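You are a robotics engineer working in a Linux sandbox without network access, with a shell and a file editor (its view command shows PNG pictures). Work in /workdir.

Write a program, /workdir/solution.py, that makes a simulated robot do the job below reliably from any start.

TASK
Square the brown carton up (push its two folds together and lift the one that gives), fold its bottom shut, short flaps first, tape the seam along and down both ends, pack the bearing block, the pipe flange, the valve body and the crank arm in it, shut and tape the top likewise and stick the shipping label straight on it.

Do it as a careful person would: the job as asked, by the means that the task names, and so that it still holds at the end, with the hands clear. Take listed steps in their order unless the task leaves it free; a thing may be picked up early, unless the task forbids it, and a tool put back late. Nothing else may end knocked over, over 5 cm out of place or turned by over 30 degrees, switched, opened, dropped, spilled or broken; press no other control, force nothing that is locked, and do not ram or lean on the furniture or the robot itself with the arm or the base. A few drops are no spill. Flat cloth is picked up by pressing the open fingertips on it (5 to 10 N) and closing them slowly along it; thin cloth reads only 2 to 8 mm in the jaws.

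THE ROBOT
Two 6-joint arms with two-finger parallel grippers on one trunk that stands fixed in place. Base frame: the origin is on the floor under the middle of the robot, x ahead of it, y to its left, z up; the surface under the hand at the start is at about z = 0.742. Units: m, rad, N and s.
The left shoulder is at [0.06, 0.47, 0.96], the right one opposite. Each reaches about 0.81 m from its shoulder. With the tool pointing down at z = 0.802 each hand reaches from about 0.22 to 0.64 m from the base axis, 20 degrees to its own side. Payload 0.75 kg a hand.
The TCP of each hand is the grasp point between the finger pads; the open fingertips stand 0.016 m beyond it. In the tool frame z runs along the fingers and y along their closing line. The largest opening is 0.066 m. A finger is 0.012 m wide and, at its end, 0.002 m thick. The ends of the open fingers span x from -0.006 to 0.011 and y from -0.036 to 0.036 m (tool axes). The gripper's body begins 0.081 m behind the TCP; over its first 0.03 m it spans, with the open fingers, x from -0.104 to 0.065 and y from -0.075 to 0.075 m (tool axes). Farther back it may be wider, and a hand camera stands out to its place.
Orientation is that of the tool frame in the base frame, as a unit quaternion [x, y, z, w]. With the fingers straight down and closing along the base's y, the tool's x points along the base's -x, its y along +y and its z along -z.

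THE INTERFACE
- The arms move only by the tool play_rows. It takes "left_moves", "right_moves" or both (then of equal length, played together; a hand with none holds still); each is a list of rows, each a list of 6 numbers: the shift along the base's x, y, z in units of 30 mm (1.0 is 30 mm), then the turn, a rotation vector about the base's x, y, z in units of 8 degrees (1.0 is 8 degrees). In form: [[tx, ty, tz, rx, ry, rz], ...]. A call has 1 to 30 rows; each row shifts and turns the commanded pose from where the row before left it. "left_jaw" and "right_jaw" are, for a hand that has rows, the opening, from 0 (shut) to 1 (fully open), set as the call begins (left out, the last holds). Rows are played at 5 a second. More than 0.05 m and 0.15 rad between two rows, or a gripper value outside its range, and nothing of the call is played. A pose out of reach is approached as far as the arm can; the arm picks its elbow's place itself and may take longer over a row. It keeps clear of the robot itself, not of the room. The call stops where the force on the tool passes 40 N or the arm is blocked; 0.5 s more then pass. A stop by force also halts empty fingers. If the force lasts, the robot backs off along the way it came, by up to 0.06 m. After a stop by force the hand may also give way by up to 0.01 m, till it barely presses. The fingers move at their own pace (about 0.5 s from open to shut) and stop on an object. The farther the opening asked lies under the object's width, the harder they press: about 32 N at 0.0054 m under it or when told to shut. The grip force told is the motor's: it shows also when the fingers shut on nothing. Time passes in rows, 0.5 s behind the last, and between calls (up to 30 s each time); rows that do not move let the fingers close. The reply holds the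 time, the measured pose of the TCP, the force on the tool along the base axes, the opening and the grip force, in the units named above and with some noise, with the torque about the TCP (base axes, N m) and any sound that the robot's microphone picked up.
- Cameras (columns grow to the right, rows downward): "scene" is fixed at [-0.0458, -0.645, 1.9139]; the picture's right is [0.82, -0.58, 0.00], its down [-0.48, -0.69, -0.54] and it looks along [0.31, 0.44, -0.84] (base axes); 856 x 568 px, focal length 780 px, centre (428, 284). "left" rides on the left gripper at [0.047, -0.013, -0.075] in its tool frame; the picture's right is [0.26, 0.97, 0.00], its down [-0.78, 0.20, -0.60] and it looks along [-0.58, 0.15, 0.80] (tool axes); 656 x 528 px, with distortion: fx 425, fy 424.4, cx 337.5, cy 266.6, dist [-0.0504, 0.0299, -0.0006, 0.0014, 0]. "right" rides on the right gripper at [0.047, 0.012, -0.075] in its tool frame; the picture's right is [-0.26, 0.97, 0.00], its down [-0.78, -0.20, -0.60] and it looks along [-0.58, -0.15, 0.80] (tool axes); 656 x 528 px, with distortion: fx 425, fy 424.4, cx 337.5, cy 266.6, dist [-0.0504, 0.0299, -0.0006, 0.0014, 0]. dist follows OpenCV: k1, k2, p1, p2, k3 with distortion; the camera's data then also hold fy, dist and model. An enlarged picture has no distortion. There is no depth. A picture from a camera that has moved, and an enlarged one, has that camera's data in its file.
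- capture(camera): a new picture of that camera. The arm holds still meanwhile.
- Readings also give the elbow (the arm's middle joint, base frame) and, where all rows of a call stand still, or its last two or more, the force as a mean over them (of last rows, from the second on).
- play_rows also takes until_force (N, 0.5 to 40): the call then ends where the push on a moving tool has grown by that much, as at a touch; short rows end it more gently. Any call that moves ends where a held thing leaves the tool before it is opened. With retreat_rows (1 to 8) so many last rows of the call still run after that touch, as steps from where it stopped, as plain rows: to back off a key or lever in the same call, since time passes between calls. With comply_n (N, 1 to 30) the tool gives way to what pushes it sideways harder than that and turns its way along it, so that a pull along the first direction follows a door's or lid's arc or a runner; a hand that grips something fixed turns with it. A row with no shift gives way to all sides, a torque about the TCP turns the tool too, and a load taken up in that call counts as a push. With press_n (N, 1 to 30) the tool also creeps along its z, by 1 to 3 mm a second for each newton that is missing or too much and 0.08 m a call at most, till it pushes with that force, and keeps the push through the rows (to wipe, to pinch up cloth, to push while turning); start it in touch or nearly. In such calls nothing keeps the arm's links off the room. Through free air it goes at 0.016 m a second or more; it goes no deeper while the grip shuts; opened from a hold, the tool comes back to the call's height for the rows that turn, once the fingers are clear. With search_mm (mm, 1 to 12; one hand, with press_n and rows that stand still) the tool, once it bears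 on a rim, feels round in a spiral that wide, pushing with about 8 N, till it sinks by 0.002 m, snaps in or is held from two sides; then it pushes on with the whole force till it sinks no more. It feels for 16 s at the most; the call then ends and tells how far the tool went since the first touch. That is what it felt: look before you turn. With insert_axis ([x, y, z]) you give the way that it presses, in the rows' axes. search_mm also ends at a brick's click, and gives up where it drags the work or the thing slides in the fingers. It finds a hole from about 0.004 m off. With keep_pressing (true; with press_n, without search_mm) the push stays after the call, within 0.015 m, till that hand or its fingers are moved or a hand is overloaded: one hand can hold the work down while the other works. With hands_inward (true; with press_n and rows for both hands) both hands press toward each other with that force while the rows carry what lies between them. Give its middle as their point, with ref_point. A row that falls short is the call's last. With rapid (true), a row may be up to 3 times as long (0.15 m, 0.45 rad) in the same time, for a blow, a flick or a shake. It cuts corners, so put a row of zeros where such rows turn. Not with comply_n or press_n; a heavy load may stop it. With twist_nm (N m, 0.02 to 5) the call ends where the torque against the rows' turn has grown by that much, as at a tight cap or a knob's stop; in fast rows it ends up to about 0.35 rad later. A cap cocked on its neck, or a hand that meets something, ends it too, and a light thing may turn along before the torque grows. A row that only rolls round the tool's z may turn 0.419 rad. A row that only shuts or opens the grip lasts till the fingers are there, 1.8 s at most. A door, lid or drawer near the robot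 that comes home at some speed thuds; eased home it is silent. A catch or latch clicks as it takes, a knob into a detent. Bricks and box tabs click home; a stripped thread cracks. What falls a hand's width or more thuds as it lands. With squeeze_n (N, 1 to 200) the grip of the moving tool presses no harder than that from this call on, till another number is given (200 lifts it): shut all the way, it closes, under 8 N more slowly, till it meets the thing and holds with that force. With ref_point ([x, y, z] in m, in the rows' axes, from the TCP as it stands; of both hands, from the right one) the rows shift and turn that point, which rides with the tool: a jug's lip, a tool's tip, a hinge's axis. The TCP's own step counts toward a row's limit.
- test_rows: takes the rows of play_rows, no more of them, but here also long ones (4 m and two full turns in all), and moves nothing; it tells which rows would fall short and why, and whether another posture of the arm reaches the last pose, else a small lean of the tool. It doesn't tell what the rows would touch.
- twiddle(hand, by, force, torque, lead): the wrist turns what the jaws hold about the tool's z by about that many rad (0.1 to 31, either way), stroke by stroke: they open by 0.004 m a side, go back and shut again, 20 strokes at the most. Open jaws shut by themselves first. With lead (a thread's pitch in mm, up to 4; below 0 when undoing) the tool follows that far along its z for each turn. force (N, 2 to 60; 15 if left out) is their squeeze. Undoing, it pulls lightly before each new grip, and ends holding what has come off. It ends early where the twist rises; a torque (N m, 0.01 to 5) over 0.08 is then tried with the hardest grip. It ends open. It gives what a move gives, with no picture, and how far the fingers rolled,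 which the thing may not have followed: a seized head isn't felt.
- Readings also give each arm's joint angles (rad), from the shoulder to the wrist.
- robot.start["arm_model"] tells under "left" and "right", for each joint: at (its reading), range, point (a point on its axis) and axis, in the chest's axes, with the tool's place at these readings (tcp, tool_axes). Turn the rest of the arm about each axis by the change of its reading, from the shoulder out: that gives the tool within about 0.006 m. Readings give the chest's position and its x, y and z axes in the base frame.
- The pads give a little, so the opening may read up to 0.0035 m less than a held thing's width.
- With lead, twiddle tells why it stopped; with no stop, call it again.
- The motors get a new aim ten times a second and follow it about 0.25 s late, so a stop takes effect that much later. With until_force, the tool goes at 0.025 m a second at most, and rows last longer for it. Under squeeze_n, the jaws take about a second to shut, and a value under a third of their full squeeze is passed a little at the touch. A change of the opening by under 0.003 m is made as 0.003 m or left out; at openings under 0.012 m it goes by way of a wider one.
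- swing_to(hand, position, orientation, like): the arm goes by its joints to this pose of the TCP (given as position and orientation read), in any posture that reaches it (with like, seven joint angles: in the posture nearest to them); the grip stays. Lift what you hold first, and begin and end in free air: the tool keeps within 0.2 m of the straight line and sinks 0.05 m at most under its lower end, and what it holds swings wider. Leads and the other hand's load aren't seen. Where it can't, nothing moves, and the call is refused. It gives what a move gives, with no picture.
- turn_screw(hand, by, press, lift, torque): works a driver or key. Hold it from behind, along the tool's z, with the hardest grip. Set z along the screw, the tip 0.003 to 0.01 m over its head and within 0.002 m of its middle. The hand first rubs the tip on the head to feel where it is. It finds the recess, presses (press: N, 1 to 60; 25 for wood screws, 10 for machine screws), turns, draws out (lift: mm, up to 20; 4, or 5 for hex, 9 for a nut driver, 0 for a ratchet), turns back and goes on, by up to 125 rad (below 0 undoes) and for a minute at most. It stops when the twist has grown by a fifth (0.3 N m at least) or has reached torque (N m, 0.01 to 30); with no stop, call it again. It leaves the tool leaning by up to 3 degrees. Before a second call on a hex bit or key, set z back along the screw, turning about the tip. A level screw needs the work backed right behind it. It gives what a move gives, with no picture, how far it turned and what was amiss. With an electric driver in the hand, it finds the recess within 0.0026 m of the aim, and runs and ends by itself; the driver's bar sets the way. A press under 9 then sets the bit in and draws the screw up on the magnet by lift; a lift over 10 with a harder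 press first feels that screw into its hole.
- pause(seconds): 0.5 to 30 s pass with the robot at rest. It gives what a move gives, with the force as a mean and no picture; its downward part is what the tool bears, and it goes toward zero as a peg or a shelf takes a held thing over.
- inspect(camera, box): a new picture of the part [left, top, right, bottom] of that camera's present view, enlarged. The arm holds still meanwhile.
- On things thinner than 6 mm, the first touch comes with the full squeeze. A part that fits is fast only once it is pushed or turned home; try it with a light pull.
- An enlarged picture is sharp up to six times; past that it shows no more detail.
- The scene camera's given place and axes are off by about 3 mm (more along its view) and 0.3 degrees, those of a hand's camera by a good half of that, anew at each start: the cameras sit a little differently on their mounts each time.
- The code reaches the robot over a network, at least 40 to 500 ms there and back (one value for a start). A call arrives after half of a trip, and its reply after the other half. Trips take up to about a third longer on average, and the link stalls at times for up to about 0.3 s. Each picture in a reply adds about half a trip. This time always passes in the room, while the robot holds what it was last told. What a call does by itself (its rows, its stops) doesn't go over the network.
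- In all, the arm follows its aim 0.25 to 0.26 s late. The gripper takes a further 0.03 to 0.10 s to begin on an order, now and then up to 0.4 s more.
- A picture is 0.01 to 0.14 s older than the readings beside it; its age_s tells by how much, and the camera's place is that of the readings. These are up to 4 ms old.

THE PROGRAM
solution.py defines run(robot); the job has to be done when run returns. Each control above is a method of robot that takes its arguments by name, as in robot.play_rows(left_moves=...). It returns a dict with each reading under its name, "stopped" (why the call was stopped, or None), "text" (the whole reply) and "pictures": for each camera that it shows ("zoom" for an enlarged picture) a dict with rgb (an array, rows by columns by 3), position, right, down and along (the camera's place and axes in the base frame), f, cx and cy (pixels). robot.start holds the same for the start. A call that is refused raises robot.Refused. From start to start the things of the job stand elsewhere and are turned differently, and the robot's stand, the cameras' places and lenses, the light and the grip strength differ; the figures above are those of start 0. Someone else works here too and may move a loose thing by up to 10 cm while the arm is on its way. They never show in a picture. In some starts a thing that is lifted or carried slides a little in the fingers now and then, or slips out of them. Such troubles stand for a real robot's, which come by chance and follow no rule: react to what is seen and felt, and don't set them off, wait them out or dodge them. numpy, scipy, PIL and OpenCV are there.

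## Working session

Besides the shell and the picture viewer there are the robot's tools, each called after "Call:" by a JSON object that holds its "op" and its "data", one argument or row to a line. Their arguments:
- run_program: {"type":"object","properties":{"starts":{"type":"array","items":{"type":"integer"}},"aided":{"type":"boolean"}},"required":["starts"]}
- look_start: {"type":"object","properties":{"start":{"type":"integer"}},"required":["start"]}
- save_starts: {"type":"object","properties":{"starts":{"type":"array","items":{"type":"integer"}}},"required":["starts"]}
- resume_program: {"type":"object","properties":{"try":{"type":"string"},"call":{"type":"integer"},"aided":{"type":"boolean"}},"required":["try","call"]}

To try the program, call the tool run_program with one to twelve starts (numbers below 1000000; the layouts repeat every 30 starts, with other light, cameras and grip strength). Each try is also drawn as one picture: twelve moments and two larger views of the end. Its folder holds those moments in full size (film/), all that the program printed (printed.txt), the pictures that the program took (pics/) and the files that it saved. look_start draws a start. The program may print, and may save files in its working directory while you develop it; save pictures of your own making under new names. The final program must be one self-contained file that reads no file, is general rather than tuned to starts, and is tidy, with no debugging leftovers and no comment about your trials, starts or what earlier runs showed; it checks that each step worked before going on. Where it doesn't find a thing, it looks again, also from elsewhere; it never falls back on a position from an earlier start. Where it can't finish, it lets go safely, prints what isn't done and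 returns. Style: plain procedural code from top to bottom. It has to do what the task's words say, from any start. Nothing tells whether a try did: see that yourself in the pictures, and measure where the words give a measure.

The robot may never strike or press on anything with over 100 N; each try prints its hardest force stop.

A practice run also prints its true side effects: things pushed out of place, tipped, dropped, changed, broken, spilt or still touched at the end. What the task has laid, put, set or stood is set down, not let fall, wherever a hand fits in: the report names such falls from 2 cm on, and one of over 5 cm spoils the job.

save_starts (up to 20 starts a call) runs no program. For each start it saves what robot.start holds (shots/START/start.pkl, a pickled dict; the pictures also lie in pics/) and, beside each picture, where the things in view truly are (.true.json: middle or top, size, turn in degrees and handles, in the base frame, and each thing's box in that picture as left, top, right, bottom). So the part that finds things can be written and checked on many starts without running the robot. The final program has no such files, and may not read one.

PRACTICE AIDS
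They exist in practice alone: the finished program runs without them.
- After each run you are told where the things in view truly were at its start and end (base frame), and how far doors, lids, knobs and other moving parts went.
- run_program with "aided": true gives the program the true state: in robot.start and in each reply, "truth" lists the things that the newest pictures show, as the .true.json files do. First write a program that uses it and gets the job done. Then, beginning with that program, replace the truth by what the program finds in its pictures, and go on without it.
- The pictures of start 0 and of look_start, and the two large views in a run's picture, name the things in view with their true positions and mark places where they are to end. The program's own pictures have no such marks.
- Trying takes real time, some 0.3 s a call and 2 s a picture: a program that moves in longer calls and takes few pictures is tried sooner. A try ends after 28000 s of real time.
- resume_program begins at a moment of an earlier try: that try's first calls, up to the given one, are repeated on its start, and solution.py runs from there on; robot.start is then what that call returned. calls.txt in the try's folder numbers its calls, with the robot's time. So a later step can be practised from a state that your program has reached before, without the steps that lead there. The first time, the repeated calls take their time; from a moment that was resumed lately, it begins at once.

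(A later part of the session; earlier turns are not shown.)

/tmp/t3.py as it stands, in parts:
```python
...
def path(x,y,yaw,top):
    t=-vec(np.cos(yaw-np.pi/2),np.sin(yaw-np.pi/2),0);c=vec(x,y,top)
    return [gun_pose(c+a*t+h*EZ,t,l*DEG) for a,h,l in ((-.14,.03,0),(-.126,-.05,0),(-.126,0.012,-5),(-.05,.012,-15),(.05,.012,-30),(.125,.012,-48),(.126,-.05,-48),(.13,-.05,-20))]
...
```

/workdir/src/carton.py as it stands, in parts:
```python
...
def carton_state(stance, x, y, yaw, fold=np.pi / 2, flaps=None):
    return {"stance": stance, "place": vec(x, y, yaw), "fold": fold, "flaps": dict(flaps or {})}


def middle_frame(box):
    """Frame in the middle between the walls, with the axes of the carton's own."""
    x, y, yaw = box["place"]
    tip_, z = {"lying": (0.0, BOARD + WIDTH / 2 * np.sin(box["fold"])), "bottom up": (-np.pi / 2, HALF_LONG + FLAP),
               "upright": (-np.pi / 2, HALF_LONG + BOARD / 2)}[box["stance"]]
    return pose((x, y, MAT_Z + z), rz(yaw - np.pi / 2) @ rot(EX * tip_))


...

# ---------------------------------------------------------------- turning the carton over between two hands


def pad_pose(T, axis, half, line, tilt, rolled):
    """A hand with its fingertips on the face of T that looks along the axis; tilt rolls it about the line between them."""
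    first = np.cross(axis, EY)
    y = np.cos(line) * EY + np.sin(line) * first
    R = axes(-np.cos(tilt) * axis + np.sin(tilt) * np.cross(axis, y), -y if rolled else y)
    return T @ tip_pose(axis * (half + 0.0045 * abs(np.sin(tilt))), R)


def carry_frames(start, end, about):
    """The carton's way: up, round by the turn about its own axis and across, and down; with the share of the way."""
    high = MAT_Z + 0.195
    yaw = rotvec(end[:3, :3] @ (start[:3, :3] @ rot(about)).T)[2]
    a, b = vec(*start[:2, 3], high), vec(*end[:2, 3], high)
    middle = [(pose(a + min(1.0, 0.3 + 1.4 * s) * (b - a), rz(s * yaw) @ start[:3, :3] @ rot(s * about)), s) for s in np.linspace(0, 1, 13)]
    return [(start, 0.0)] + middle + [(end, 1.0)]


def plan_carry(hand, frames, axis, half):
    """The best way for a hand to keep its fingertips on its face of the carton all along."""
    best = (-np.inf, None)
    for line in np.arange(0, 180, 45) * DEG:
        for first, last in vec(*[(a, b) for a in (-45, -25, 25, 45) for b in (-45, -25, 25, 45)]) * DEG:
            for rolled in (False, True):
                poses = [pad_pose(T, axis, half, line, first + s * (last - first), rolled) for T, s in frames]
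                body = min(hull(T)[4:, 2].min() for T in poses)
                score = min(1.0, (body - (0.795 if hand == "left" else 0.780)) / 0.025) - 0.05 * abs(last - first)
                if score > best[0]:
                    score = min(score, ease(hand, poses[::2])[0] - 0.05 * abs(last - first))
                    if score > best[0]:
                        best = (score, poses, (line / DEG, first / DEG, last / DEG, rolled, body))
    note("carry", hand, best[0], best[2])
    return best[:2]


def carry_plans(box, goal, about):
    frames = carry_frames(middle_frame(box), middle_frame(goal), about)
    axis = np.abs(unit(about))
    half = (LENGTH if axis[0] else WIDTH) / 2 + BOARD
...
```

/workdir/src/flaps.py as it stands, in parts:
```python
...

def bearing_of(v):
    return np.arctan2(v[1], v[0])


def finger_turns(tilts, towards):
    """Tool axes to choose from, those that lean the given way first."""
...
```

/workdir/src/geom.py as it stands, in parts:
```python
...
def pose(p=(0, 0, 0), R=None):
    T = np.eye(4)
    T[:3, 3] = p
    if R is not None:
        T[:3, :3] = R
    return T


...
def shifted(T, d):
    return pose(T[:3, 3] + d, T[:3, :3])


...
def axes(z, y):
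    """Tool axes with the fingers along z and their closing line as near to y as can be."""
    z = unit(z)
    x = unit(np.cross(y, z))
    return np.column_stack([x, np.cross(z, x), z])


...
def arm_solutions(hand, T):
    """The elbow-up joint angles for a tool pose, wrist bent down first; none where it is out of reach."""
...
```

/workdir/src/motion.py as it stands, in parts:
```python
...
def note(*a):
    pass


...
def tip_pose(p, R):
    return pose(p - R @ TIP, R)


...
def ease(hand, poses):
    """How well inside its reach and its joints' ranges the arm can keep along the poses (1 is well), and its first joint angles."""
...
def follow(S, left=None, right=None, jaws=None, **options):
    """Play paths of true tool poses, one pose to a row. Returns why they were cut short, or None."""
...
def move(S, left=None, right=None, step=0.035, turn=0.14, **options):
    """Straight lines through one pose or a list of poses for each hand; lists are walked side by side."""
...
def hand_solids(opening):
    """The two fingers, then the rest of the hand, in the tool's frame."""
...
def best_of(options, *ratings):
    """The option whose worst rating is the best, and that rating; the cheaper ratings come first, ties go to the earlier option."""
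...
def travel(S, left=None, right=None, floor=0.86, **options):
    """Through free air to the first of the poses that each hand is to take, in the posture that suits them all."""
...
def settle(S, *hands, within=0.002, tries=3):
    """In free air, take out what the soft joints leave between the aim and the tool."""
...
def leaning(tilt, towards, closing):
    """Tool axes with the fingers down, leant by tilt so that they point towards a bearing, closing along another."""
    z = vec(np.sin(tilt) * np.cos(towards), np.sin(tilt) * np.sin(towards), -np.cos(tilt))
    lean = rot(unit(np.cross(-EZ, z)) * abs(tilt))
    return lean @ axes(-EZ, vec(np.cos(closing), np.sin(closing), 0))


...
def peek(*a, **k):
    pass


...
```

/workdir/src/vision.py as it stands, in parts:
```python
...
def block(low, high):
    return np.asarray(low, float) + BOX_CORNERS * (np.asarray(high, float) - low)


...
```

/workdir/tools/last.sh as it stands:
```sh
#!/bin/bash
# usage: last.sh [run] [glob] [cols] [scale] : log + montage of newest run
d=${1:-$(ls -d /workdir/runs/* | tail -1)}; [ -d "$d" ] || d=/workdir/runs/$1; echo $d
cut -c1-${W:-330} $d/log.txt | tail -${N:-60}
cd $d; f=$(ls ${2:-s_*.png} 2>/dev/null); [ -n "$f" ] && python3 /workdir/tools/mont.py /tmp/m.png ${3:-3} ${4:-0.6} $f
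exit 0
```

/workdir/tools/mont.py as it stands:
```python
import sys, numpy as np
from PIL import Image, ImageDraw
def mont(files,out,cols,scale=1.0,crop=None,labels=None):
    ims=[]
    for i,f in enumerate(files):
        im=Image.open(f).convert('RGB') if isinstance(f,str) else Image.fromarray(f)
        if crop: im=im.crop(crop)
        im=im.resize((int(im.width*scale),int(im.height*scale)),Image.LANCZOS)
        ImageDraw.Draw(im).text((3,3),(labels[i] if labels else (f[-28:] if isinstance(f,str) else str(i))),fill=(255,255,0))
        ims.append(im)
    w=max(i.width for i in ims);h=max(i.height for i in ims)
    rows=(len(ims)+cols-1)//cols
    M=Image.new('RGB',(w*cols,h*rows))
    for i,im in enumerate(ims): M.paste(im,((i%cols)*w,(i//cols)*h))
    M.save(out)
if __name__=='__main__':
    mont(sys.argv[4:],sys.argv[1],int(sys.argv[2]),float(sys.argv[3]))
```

```bash
cd /workdir; N=90 tools/last.sh "" 's_*.png' 3 0.75
```

```text
/workdir/runs/053_start8
roll [17.6515, 0.0, 17.6153] -10.875 [0.4672, 0.0, -5.0] lag [-1.9892, -0.6447, -0.3934] -2.1459 ['heard: rip'] 0.0217
roll [29.6299, 0.0, 17.8514] -18.75 [0.2881, 0.0, -5.0] lag [-3.2032, 0.35, -0.602] -2.0934 [] 0.0217
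roll [41.6082, 0.0, 18.2126] -26.625 [0.0, 0.0, -5.0] lag [-3.194, -1.3991, -0.2692] -2.3032 ['heard: rip'] 0.0217
roll [53.5866, 0.0, 18.3741] -34.5 [0.0, 0.0, -5.0] lag [-1.189, 1.7183, 0.0582] -2.0455 [] 0.0217
roll [65.5649, 0.0, 18.3392] -42.375 [0.0, 0.0, -5.0] lag [-0.9151, 0.6674, 0.5891] -1.9454 ['heard: rip'] 0.0217
roll [77.5433, 0.0, 17.9857] -50.25 [0.0, 0.0, -5.0] lag [-0.4865, 2.333, 1.2916] -1.5954 [] 0.0217
roll [89.5216, 0.0, 17.2108] -58.125 [0.0, 0.0, -5.0] lag [-1.1324, 3.2206, 2.2804] -1.1123 ['heard: rip'] 0.0217
roll [101.5, 0.0, 15.8425] -66.0 [0.0, 0.0, -5.0] lag [-1.0291, 3.71, 2.9524] -0.5558 ['heard: rip'] 0.022
end carton [0.432, 0.052, 0.868] 153.0 90 fbf=90.3 ftf=6.8 kbf=90.3 kw=87.6 lbf=90 lw=92.4 rbf=90 rw=92.4
    [['red tape gun', [0.21, 0.069, 1.032], -20.0, 90, [[0.122, 0.1, 1.052]]]] model [0.2112, 0.069, 1.0367] roller [0.1025, -0.0037, 0.0129] [2.3703, 1.5906, 3.6424] 0.022 [98.3769, 31.7992, 73.6824, -72.4219, 73.1094, 25.8977]
roll [106.5291, 0.0, 12.8901] -66 [0.0, 0.0, -3.5] lag [1.2309, 0.8001, 0.0169] -0.4358 [] 0.022
roll [110.5291, 0.0, 12.8901] -66 [0.0, 0.0, -3.5] lag [3.4983, 0.4805, -0.073] -0.3637 [] 0.022
roll [114.5291, 0.0, 12.8901] -66 [0.0, 0.0, -3.5] lag [3.7237, -0.4749, -0.1363] -0.435 [] 0.022
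roll [118.5291, 0.0, 12.8901] -66 [0.0, 0.0, -3.5] lag [2.0289, -0.161, 0.1582] -0.4591 [] 0.022
roll [122.5291, 0.0, 12.8901] -66 [0.0, 0.0, -3.5] lag [-6.6523, -1.9466, 9.9921] -0.7511 [] 0.022
corner carton [0.432, 0.052, 0.868] 153.0 90 fbf=90.3 ftf=6.8 kbf=90.3 kw=87.6 lbf=90 lw=92.4 rbf=90 rw=92.4
    [['red tape gun', [0.184, 0.076, 1.019], -20.0, 88, [[0.097, 0.107, 1.042]]]] model [0.1854, 0.0764, 1.0269] roller [0.1292, 0.0019, 0.0029] [9.0647, 3.0341, 10.5199] 0.022 [101.0125, 34.4921, 70.1873, -70.703, 75.5158, 24.5799]
roll [129.1814, 0.0, -8.6816] -66.0 [-3.0, 0.0, -0.0] lag [4.9787, -2.6987, -3.7207] -1.1559 ['heard: rip'] 0.022
roll [126.1942, 0.0, -20.2612] -66.0 [-3.0, 0.0, -0.6697] lag [3.1542, -3.4669, -2.5286] -1.676 [] 0.022
roll [124.3017, 0.0, -31.8408] -66.0 [-3.0, 0.0, -1.1249] lag [1.3198, -2.0818, -1.1287] -1.9882 ['heard: rip'] 0.022
roll [123.5098, 0.0, -43.4204] -66.0 [-3.0, 0.0, -1.328] lag [0.4428, -1.2647, -0.9422] -2.1779 [] 0.022
roll [123.2441, 0.0, -55.0] -66.0 [-3.0, 0.0, -1.4976] lag [0.4231, -0.5615, -1.0682] -2.2622 [] 0.022
wall carton [0.432, 0.052, 0.868] 153.0 90 fbf=90.3 ftf=6.9 kbf=90.2 kw=87.6 lbf=90 lw=92.4 rbf=90 rw=92.4
    [['red tape gun', [0.188, 0.075, 0.958], -20.0, 88, [[0.102, 0.106, 0.984]]]] model [0.1897, 0.0758, 0.9676] roller [0.1228, 0.0006, -0.0539] [4.2905, 3.9551, 3.2312] 0.022 [100.726, 38.7892, 75.1721, -74.0834, 73.2813, 33.2888]
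roll [122.821, 0.0, -53.9318] -58 [-3.0, -0.0, -1.0] lag [4.0565, -1.7161, 0.4021] -2.5196 [] 0.0224
roll [122.821, 0.0, -53.9318] -50 [-3.0, -0.0, -1.0] lag [6.933, -1.8372, -0.0375] -2.7952 [] 0.0224
roll [122.821, 0.0, -53.9318] -44 [-3.0, -0.0, -1.0] lag [7.744, -1.9045, -2.7488] -3.0 ['heard: snap'] 0.0224
cut carton [0.433, 0.052, 0.868] 153.0 90 fbf=90.3 ftf=6.9 kbf=90.2 kw=87.6 lbf=90 lw=92.4 rbf=90 rw=92.4
    [['red tape gun', [0.233, 0.057, 0.992], -20.0, 90, [[0.162, 0.082, 1.051]]]] model [0.2371, 0.0559, 1.0037] roller [0.1151, 0.0019, -0.0512] [0.2511, 3.2398, 2.1563] 0.0224 [91.6732, 24.1788, 79.9849, -57.525, 60.3898, 28.8771]
roll [157.821, 0.0, -53.9318] -44 [0.0, 0.0, 0.0] lag [1.5354, 1.8538, -2.1768] -2.7219 [] 0.0224
near carton [0.432, 0.055, 0.868] 154.0 90 fbf=90.3 ftf=6.8 kbf=90.2 kw=87.6 lbf=90 rbf=90 rw=92.4
carton fit [0.4041, -0.0178] 63.5043 92.6436 [] 0.8677
== saved taped call 298 t 453.7
0.6736
```

View /tmp/m.png

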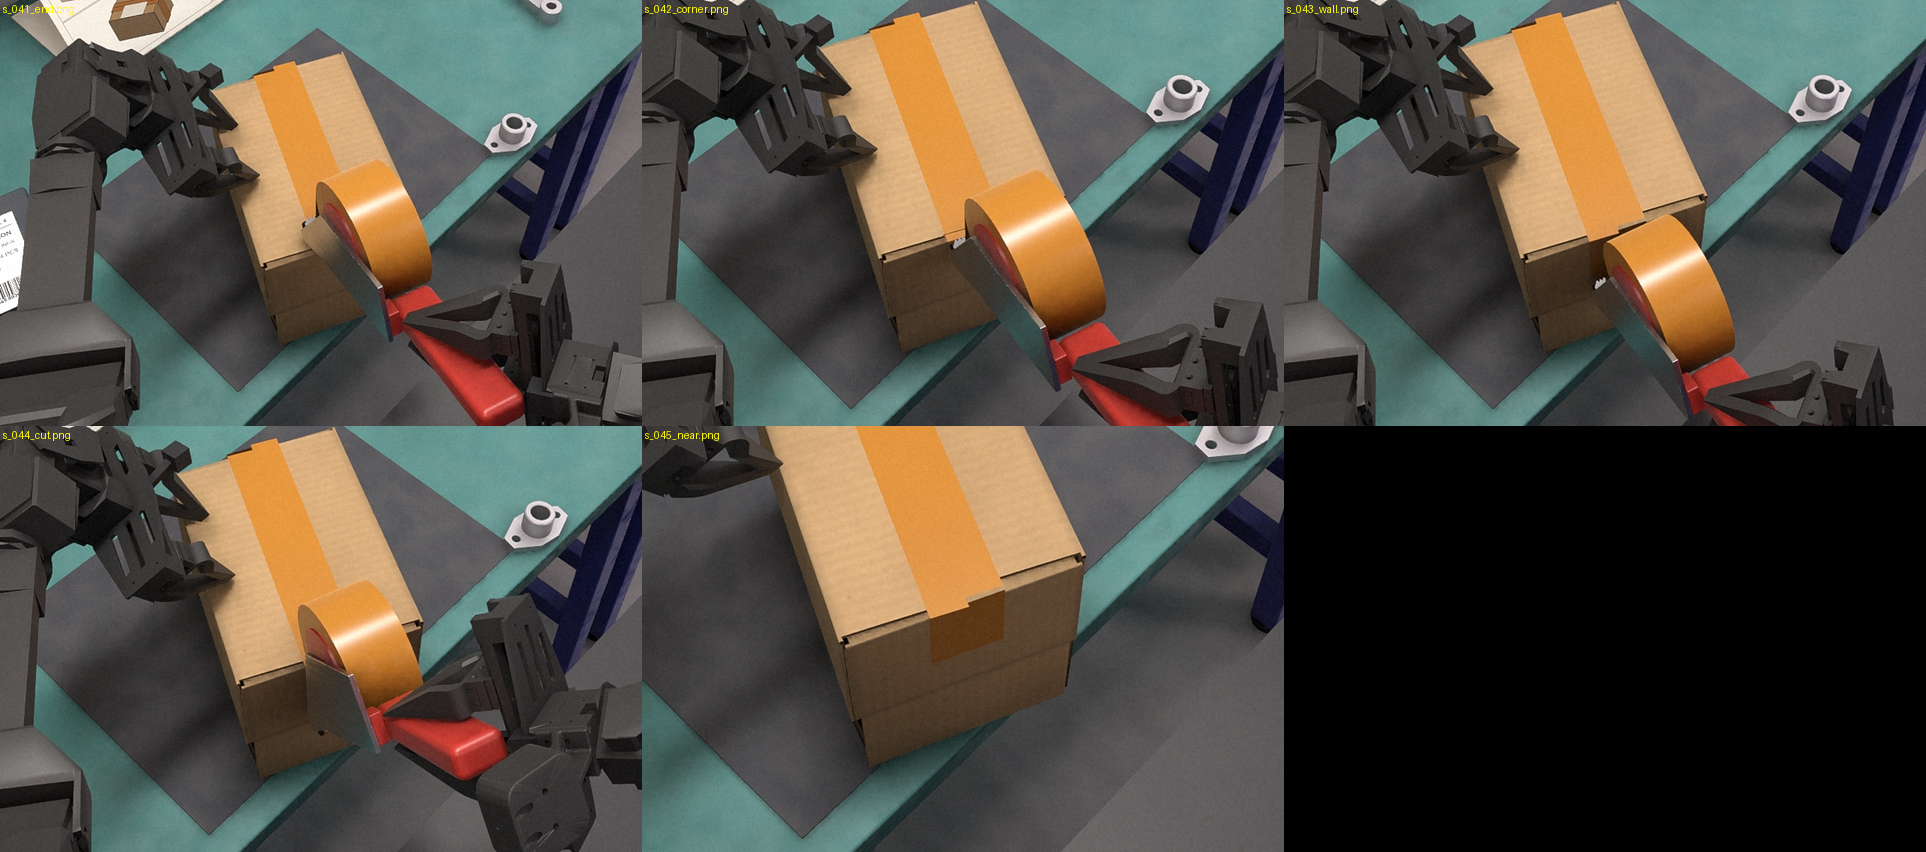

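```bash
cd /workdir
python3 - <<'E'
p='src/carton.py'; s=open(p).read()
s=s[:s.index('# ---------------------------------------------------------------- turning the carton over between two hands')]
s+='''# ---------------------------------------------------------------- turning the carton over between two hands

SIDE_GRIP = vec(0, 0.026, 0)


def bearing_of(v):
    return np.arctan2(v[1], v[0])


def flipping_frames(box, goal, sense):
    """Frames on the line between the hands, as the carton goes up, over and down, with the share of the turn."""
    start, end = middle_frame(box) @ pose(SIDE_GRIP), middle_frame(goal) @ pose(-SIDE_GRIP)
    corners = block((-LENGTH / 2, -HALF_LONG - BOARD, 0), (LENGTH / 2 + BOARD, HALF_LONG + FLAP, 0)) - SIDE_GRIP
    frames = []
    for s in np.linspace(0, 1, 15):
        R = rz(s * (goal["place"][2] - box["place"][2])) @ start[:3, :3] @ rz(sense * s * np.pi)
        p = start[:3, 3] + s * (end[:3, 3] - start[:3, 3])
        frames.append((pose((p[0], p[1], MAT_Z + 0.022 - (corners @ R[2]).min()), R), s))
    return [(start, 0.0)] + frames + [(pose(end[:3, 3], frames[-1][0][:3, :3]), 1.0)]


def side_poses(hand, frames, tilt, aside, closing, turning):
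    """A hand's fingertips on its long wall all the way: two of them that turn with the carton, or both as one pivot."""
    poses = []
    for T, s in frames:
        inward = SIDE[hand] * T[:3, 2]
        if turning:
            across = T[:3, :3] @ vec(np.cos(closing), np.sin(closing), 0)
            down = np.cross(inward, across) * np.sign(np.cos(closing)) * SIDE[hand]
            roll = tilt * np.cos(s * np.pi)
            R = axes(np.cos(roll) * inward + np.sin(roll) * down, across)
        else:
            R = leaning(np.pi / 2 - tilt, bearing_of(inward) + aside, bearing_of(inward) + aside + closing)
        poses.append(tip_pose(T[:3, 3] - inward * (WIDTH / 2 + BOARD + 0.005 * abs(R[:, 0] @ inward)), R))
    return poses


def plan_side(hand, frames, turning):
    def room(poses):
        worst = 1.0
        for k in (0, -1):
            body, T = at(poses[k], hand_solids(0.0)[2:].reshape(-1, 3)), frames[k][0]
            off = (T[:3, 3] - body) @ (SIDE[hand] * T[:3, 2]) - WIDTH / 2 - BOARD
            worst = min(worst, (body[:, 2].min() - 0.775) / 0.03, (off.min() if not turning else off[body[:, 2] < 0.95].min()) / 0.02)
        return worst

    turns = [(t, 0, c) for t in (35, 28) for c in (0, 180, 20, 200, -20, 160)] if turning else [
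        (t, a, c) for a in (0, 20, -20, 35, -35) for t in (35, 45, 25) for c in (90, -90, 45, -45, 135, -135)]
    return best_of((side_poses(hand, frames, *vec(*turn) * DEG, turning) for turn in turns), room, lambda poses: ease(hand, poses[::2])[0] / 0.7)


def plan_turn_over(box, goal):
    plans = []
    for sense in (1, -1):
        frames = flipping_frames(box, goal, sense)
        for turner in HANDS:
            sides = {hand: plan_side(hand, frames, hand == turner) for hand in HANDS}
            plans.append((min(side[1] for side in sides.values()), turner, frames, {hand: side[0] for hand, side in sides.items()}))
            note("turn over", sense, turner, [side[1] for side in sides.values()])
    return max(plans, key=lambda plan: plan[0])


def turn_over(S, box, goal, force=7.0):
    """Take the carton between the hands by its long walls, turn it and set it down. Returns whether it stayed between them."""
    _, turner, frames, poses = plan_turn_over(box, goal)

    def apart(k, out, up=0.0):
        return [shifted(poses[hand][k], up * EZ - SIDE[hand] * out * frames[k][0][:3, 2]) for hand in HANDS]

    def squeeze(k, newton):
        S["push"] = {hand: SIDE[hand] * newton * frames[k][0][:3, 2] for hand in HANDS}

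    def held():
        note("span", np.linalg.norm(tip(S, "left") - tip(S, "right")) - WIDTH - 2 * BOARD, lag(S, "left")[:3] * 1000, lag(S, "right")[:3] * 1000)
        return abs(np.linalg.norm(tip(S, "left") - tip(S, "right")) - WIDTH - 2 * BOARD) < 0.016

    travel(S, *apart(0, 0.045, 0.12), floor=0.96, jaws={hand: JAW * (hand == turner) for hand in HANDS})
    move(S, *apart(0, 0.035))
    move(S, *apart(0, 0.012), step=0.01)
    settle(S, *HANDS)
    move(S, *apart(0, 0.0), step=0.004)
    squeeze(0, force)
    follow(S, *([T] * 4 for T in apart(0, 0.0)))
    peek(S, "held")
    for k in range(1, len(frames)):
        kept = held()
        if not kept:
            break
        squeeze(k, force)
        move(S, *apart(k, 0.0, -0.004 * (k == len(frames) - 1)), step=0.008, turn=0.08)
        if k in (1, 5, 8, 12, 15): peek(S, "turn%d" % k)
    squeeze(k, 0.0)
    move(S, *(shifted(S["aim"][hand], -SIDE[hand] * 0.03 * frames[k][0][:3, 2]) for hand in HANDS), step=0.005)
    peek(S, "down")
    move(S, *(shifted(S["aim"][hand], 0.13 * EZ - SIDE[hand] * 0.02 * frames[k][0][:3, 2]) for hand in HANDS))
    return kept
'''
open(p,'w').write(s)
p='src/flaps.py'; s=open(p).read()
s=s.replace('''def bearing_of(v):
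    return np.arctan2(v[1], v[0])


''','')
open(p,'w').write(s)
E
cat > /tmp/t.py <<'E'
import sys; sys.path[:0]=['/workdir/src','/workdir/tools']
from gun import *
import carton,time
np.set_printoptions(precision=2,suppress=True,linewidth=200)
carton.note=print
for x,y,yaw in((.404,-.018,63.5),(.36,-.06,55),(.425,-.06,55),(.425,-.06,75),(.36,0,40)):
    box=carton_state('bottom up',x,y,yaw*DEG);t=time.time()
    sc,turner,fr,ps=plan_turn_over(box,carton_state('upright',x,-.06,55*DEG))
    print(x,y,yaw,sc,turner,time.time()-t,fr[0][0][:3,2],fr[0][0][2,3],fr[8][0][2,3],fr[-1][0][2,3])
    for h in HANDS: print(h,[ (arm_solutions(h,ps[h][k])[0]/DEG).round() for k in (0,8,-1)],ps[h][0][:3,2],ps[h][-1][:3,2])
E
python3 /tmp/t.py
```

```text
turn over 1 left [np.float64(-18.608362059990203), np.float64(-17.48553183294986)]
turn over 1 right [np.float64(-14.690785339796474), np.float64(-19.876703650050526)]
turn over -1 left [np.float64(-18.71727718026208), np.float64(-17.48326403993084)]
turn over -1 right [np.float64(-14.682657689229204), np.float64(-19.878872601631837)]
0.404 -0.018 63.5 -18.608362059990203 left 0.6671426296234131 [0.45 0.89 0.  ] 0.843 0.8775000000000001 0.82035Traceback (most recent call last):
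  File "/tmp/t.py", line 10, in <module>
    for h in HANDS: print(h,[ (arm_solutions(h,ps[h][k])[0]/DEG).round() for k in (0,8,-1)],ps[h][0][:3,2],ps[h][-1][:3,2])
                               ~~~~~~~~~~~~~~~~~~~~~~~~~^^^
IndexError: list index out of range
```

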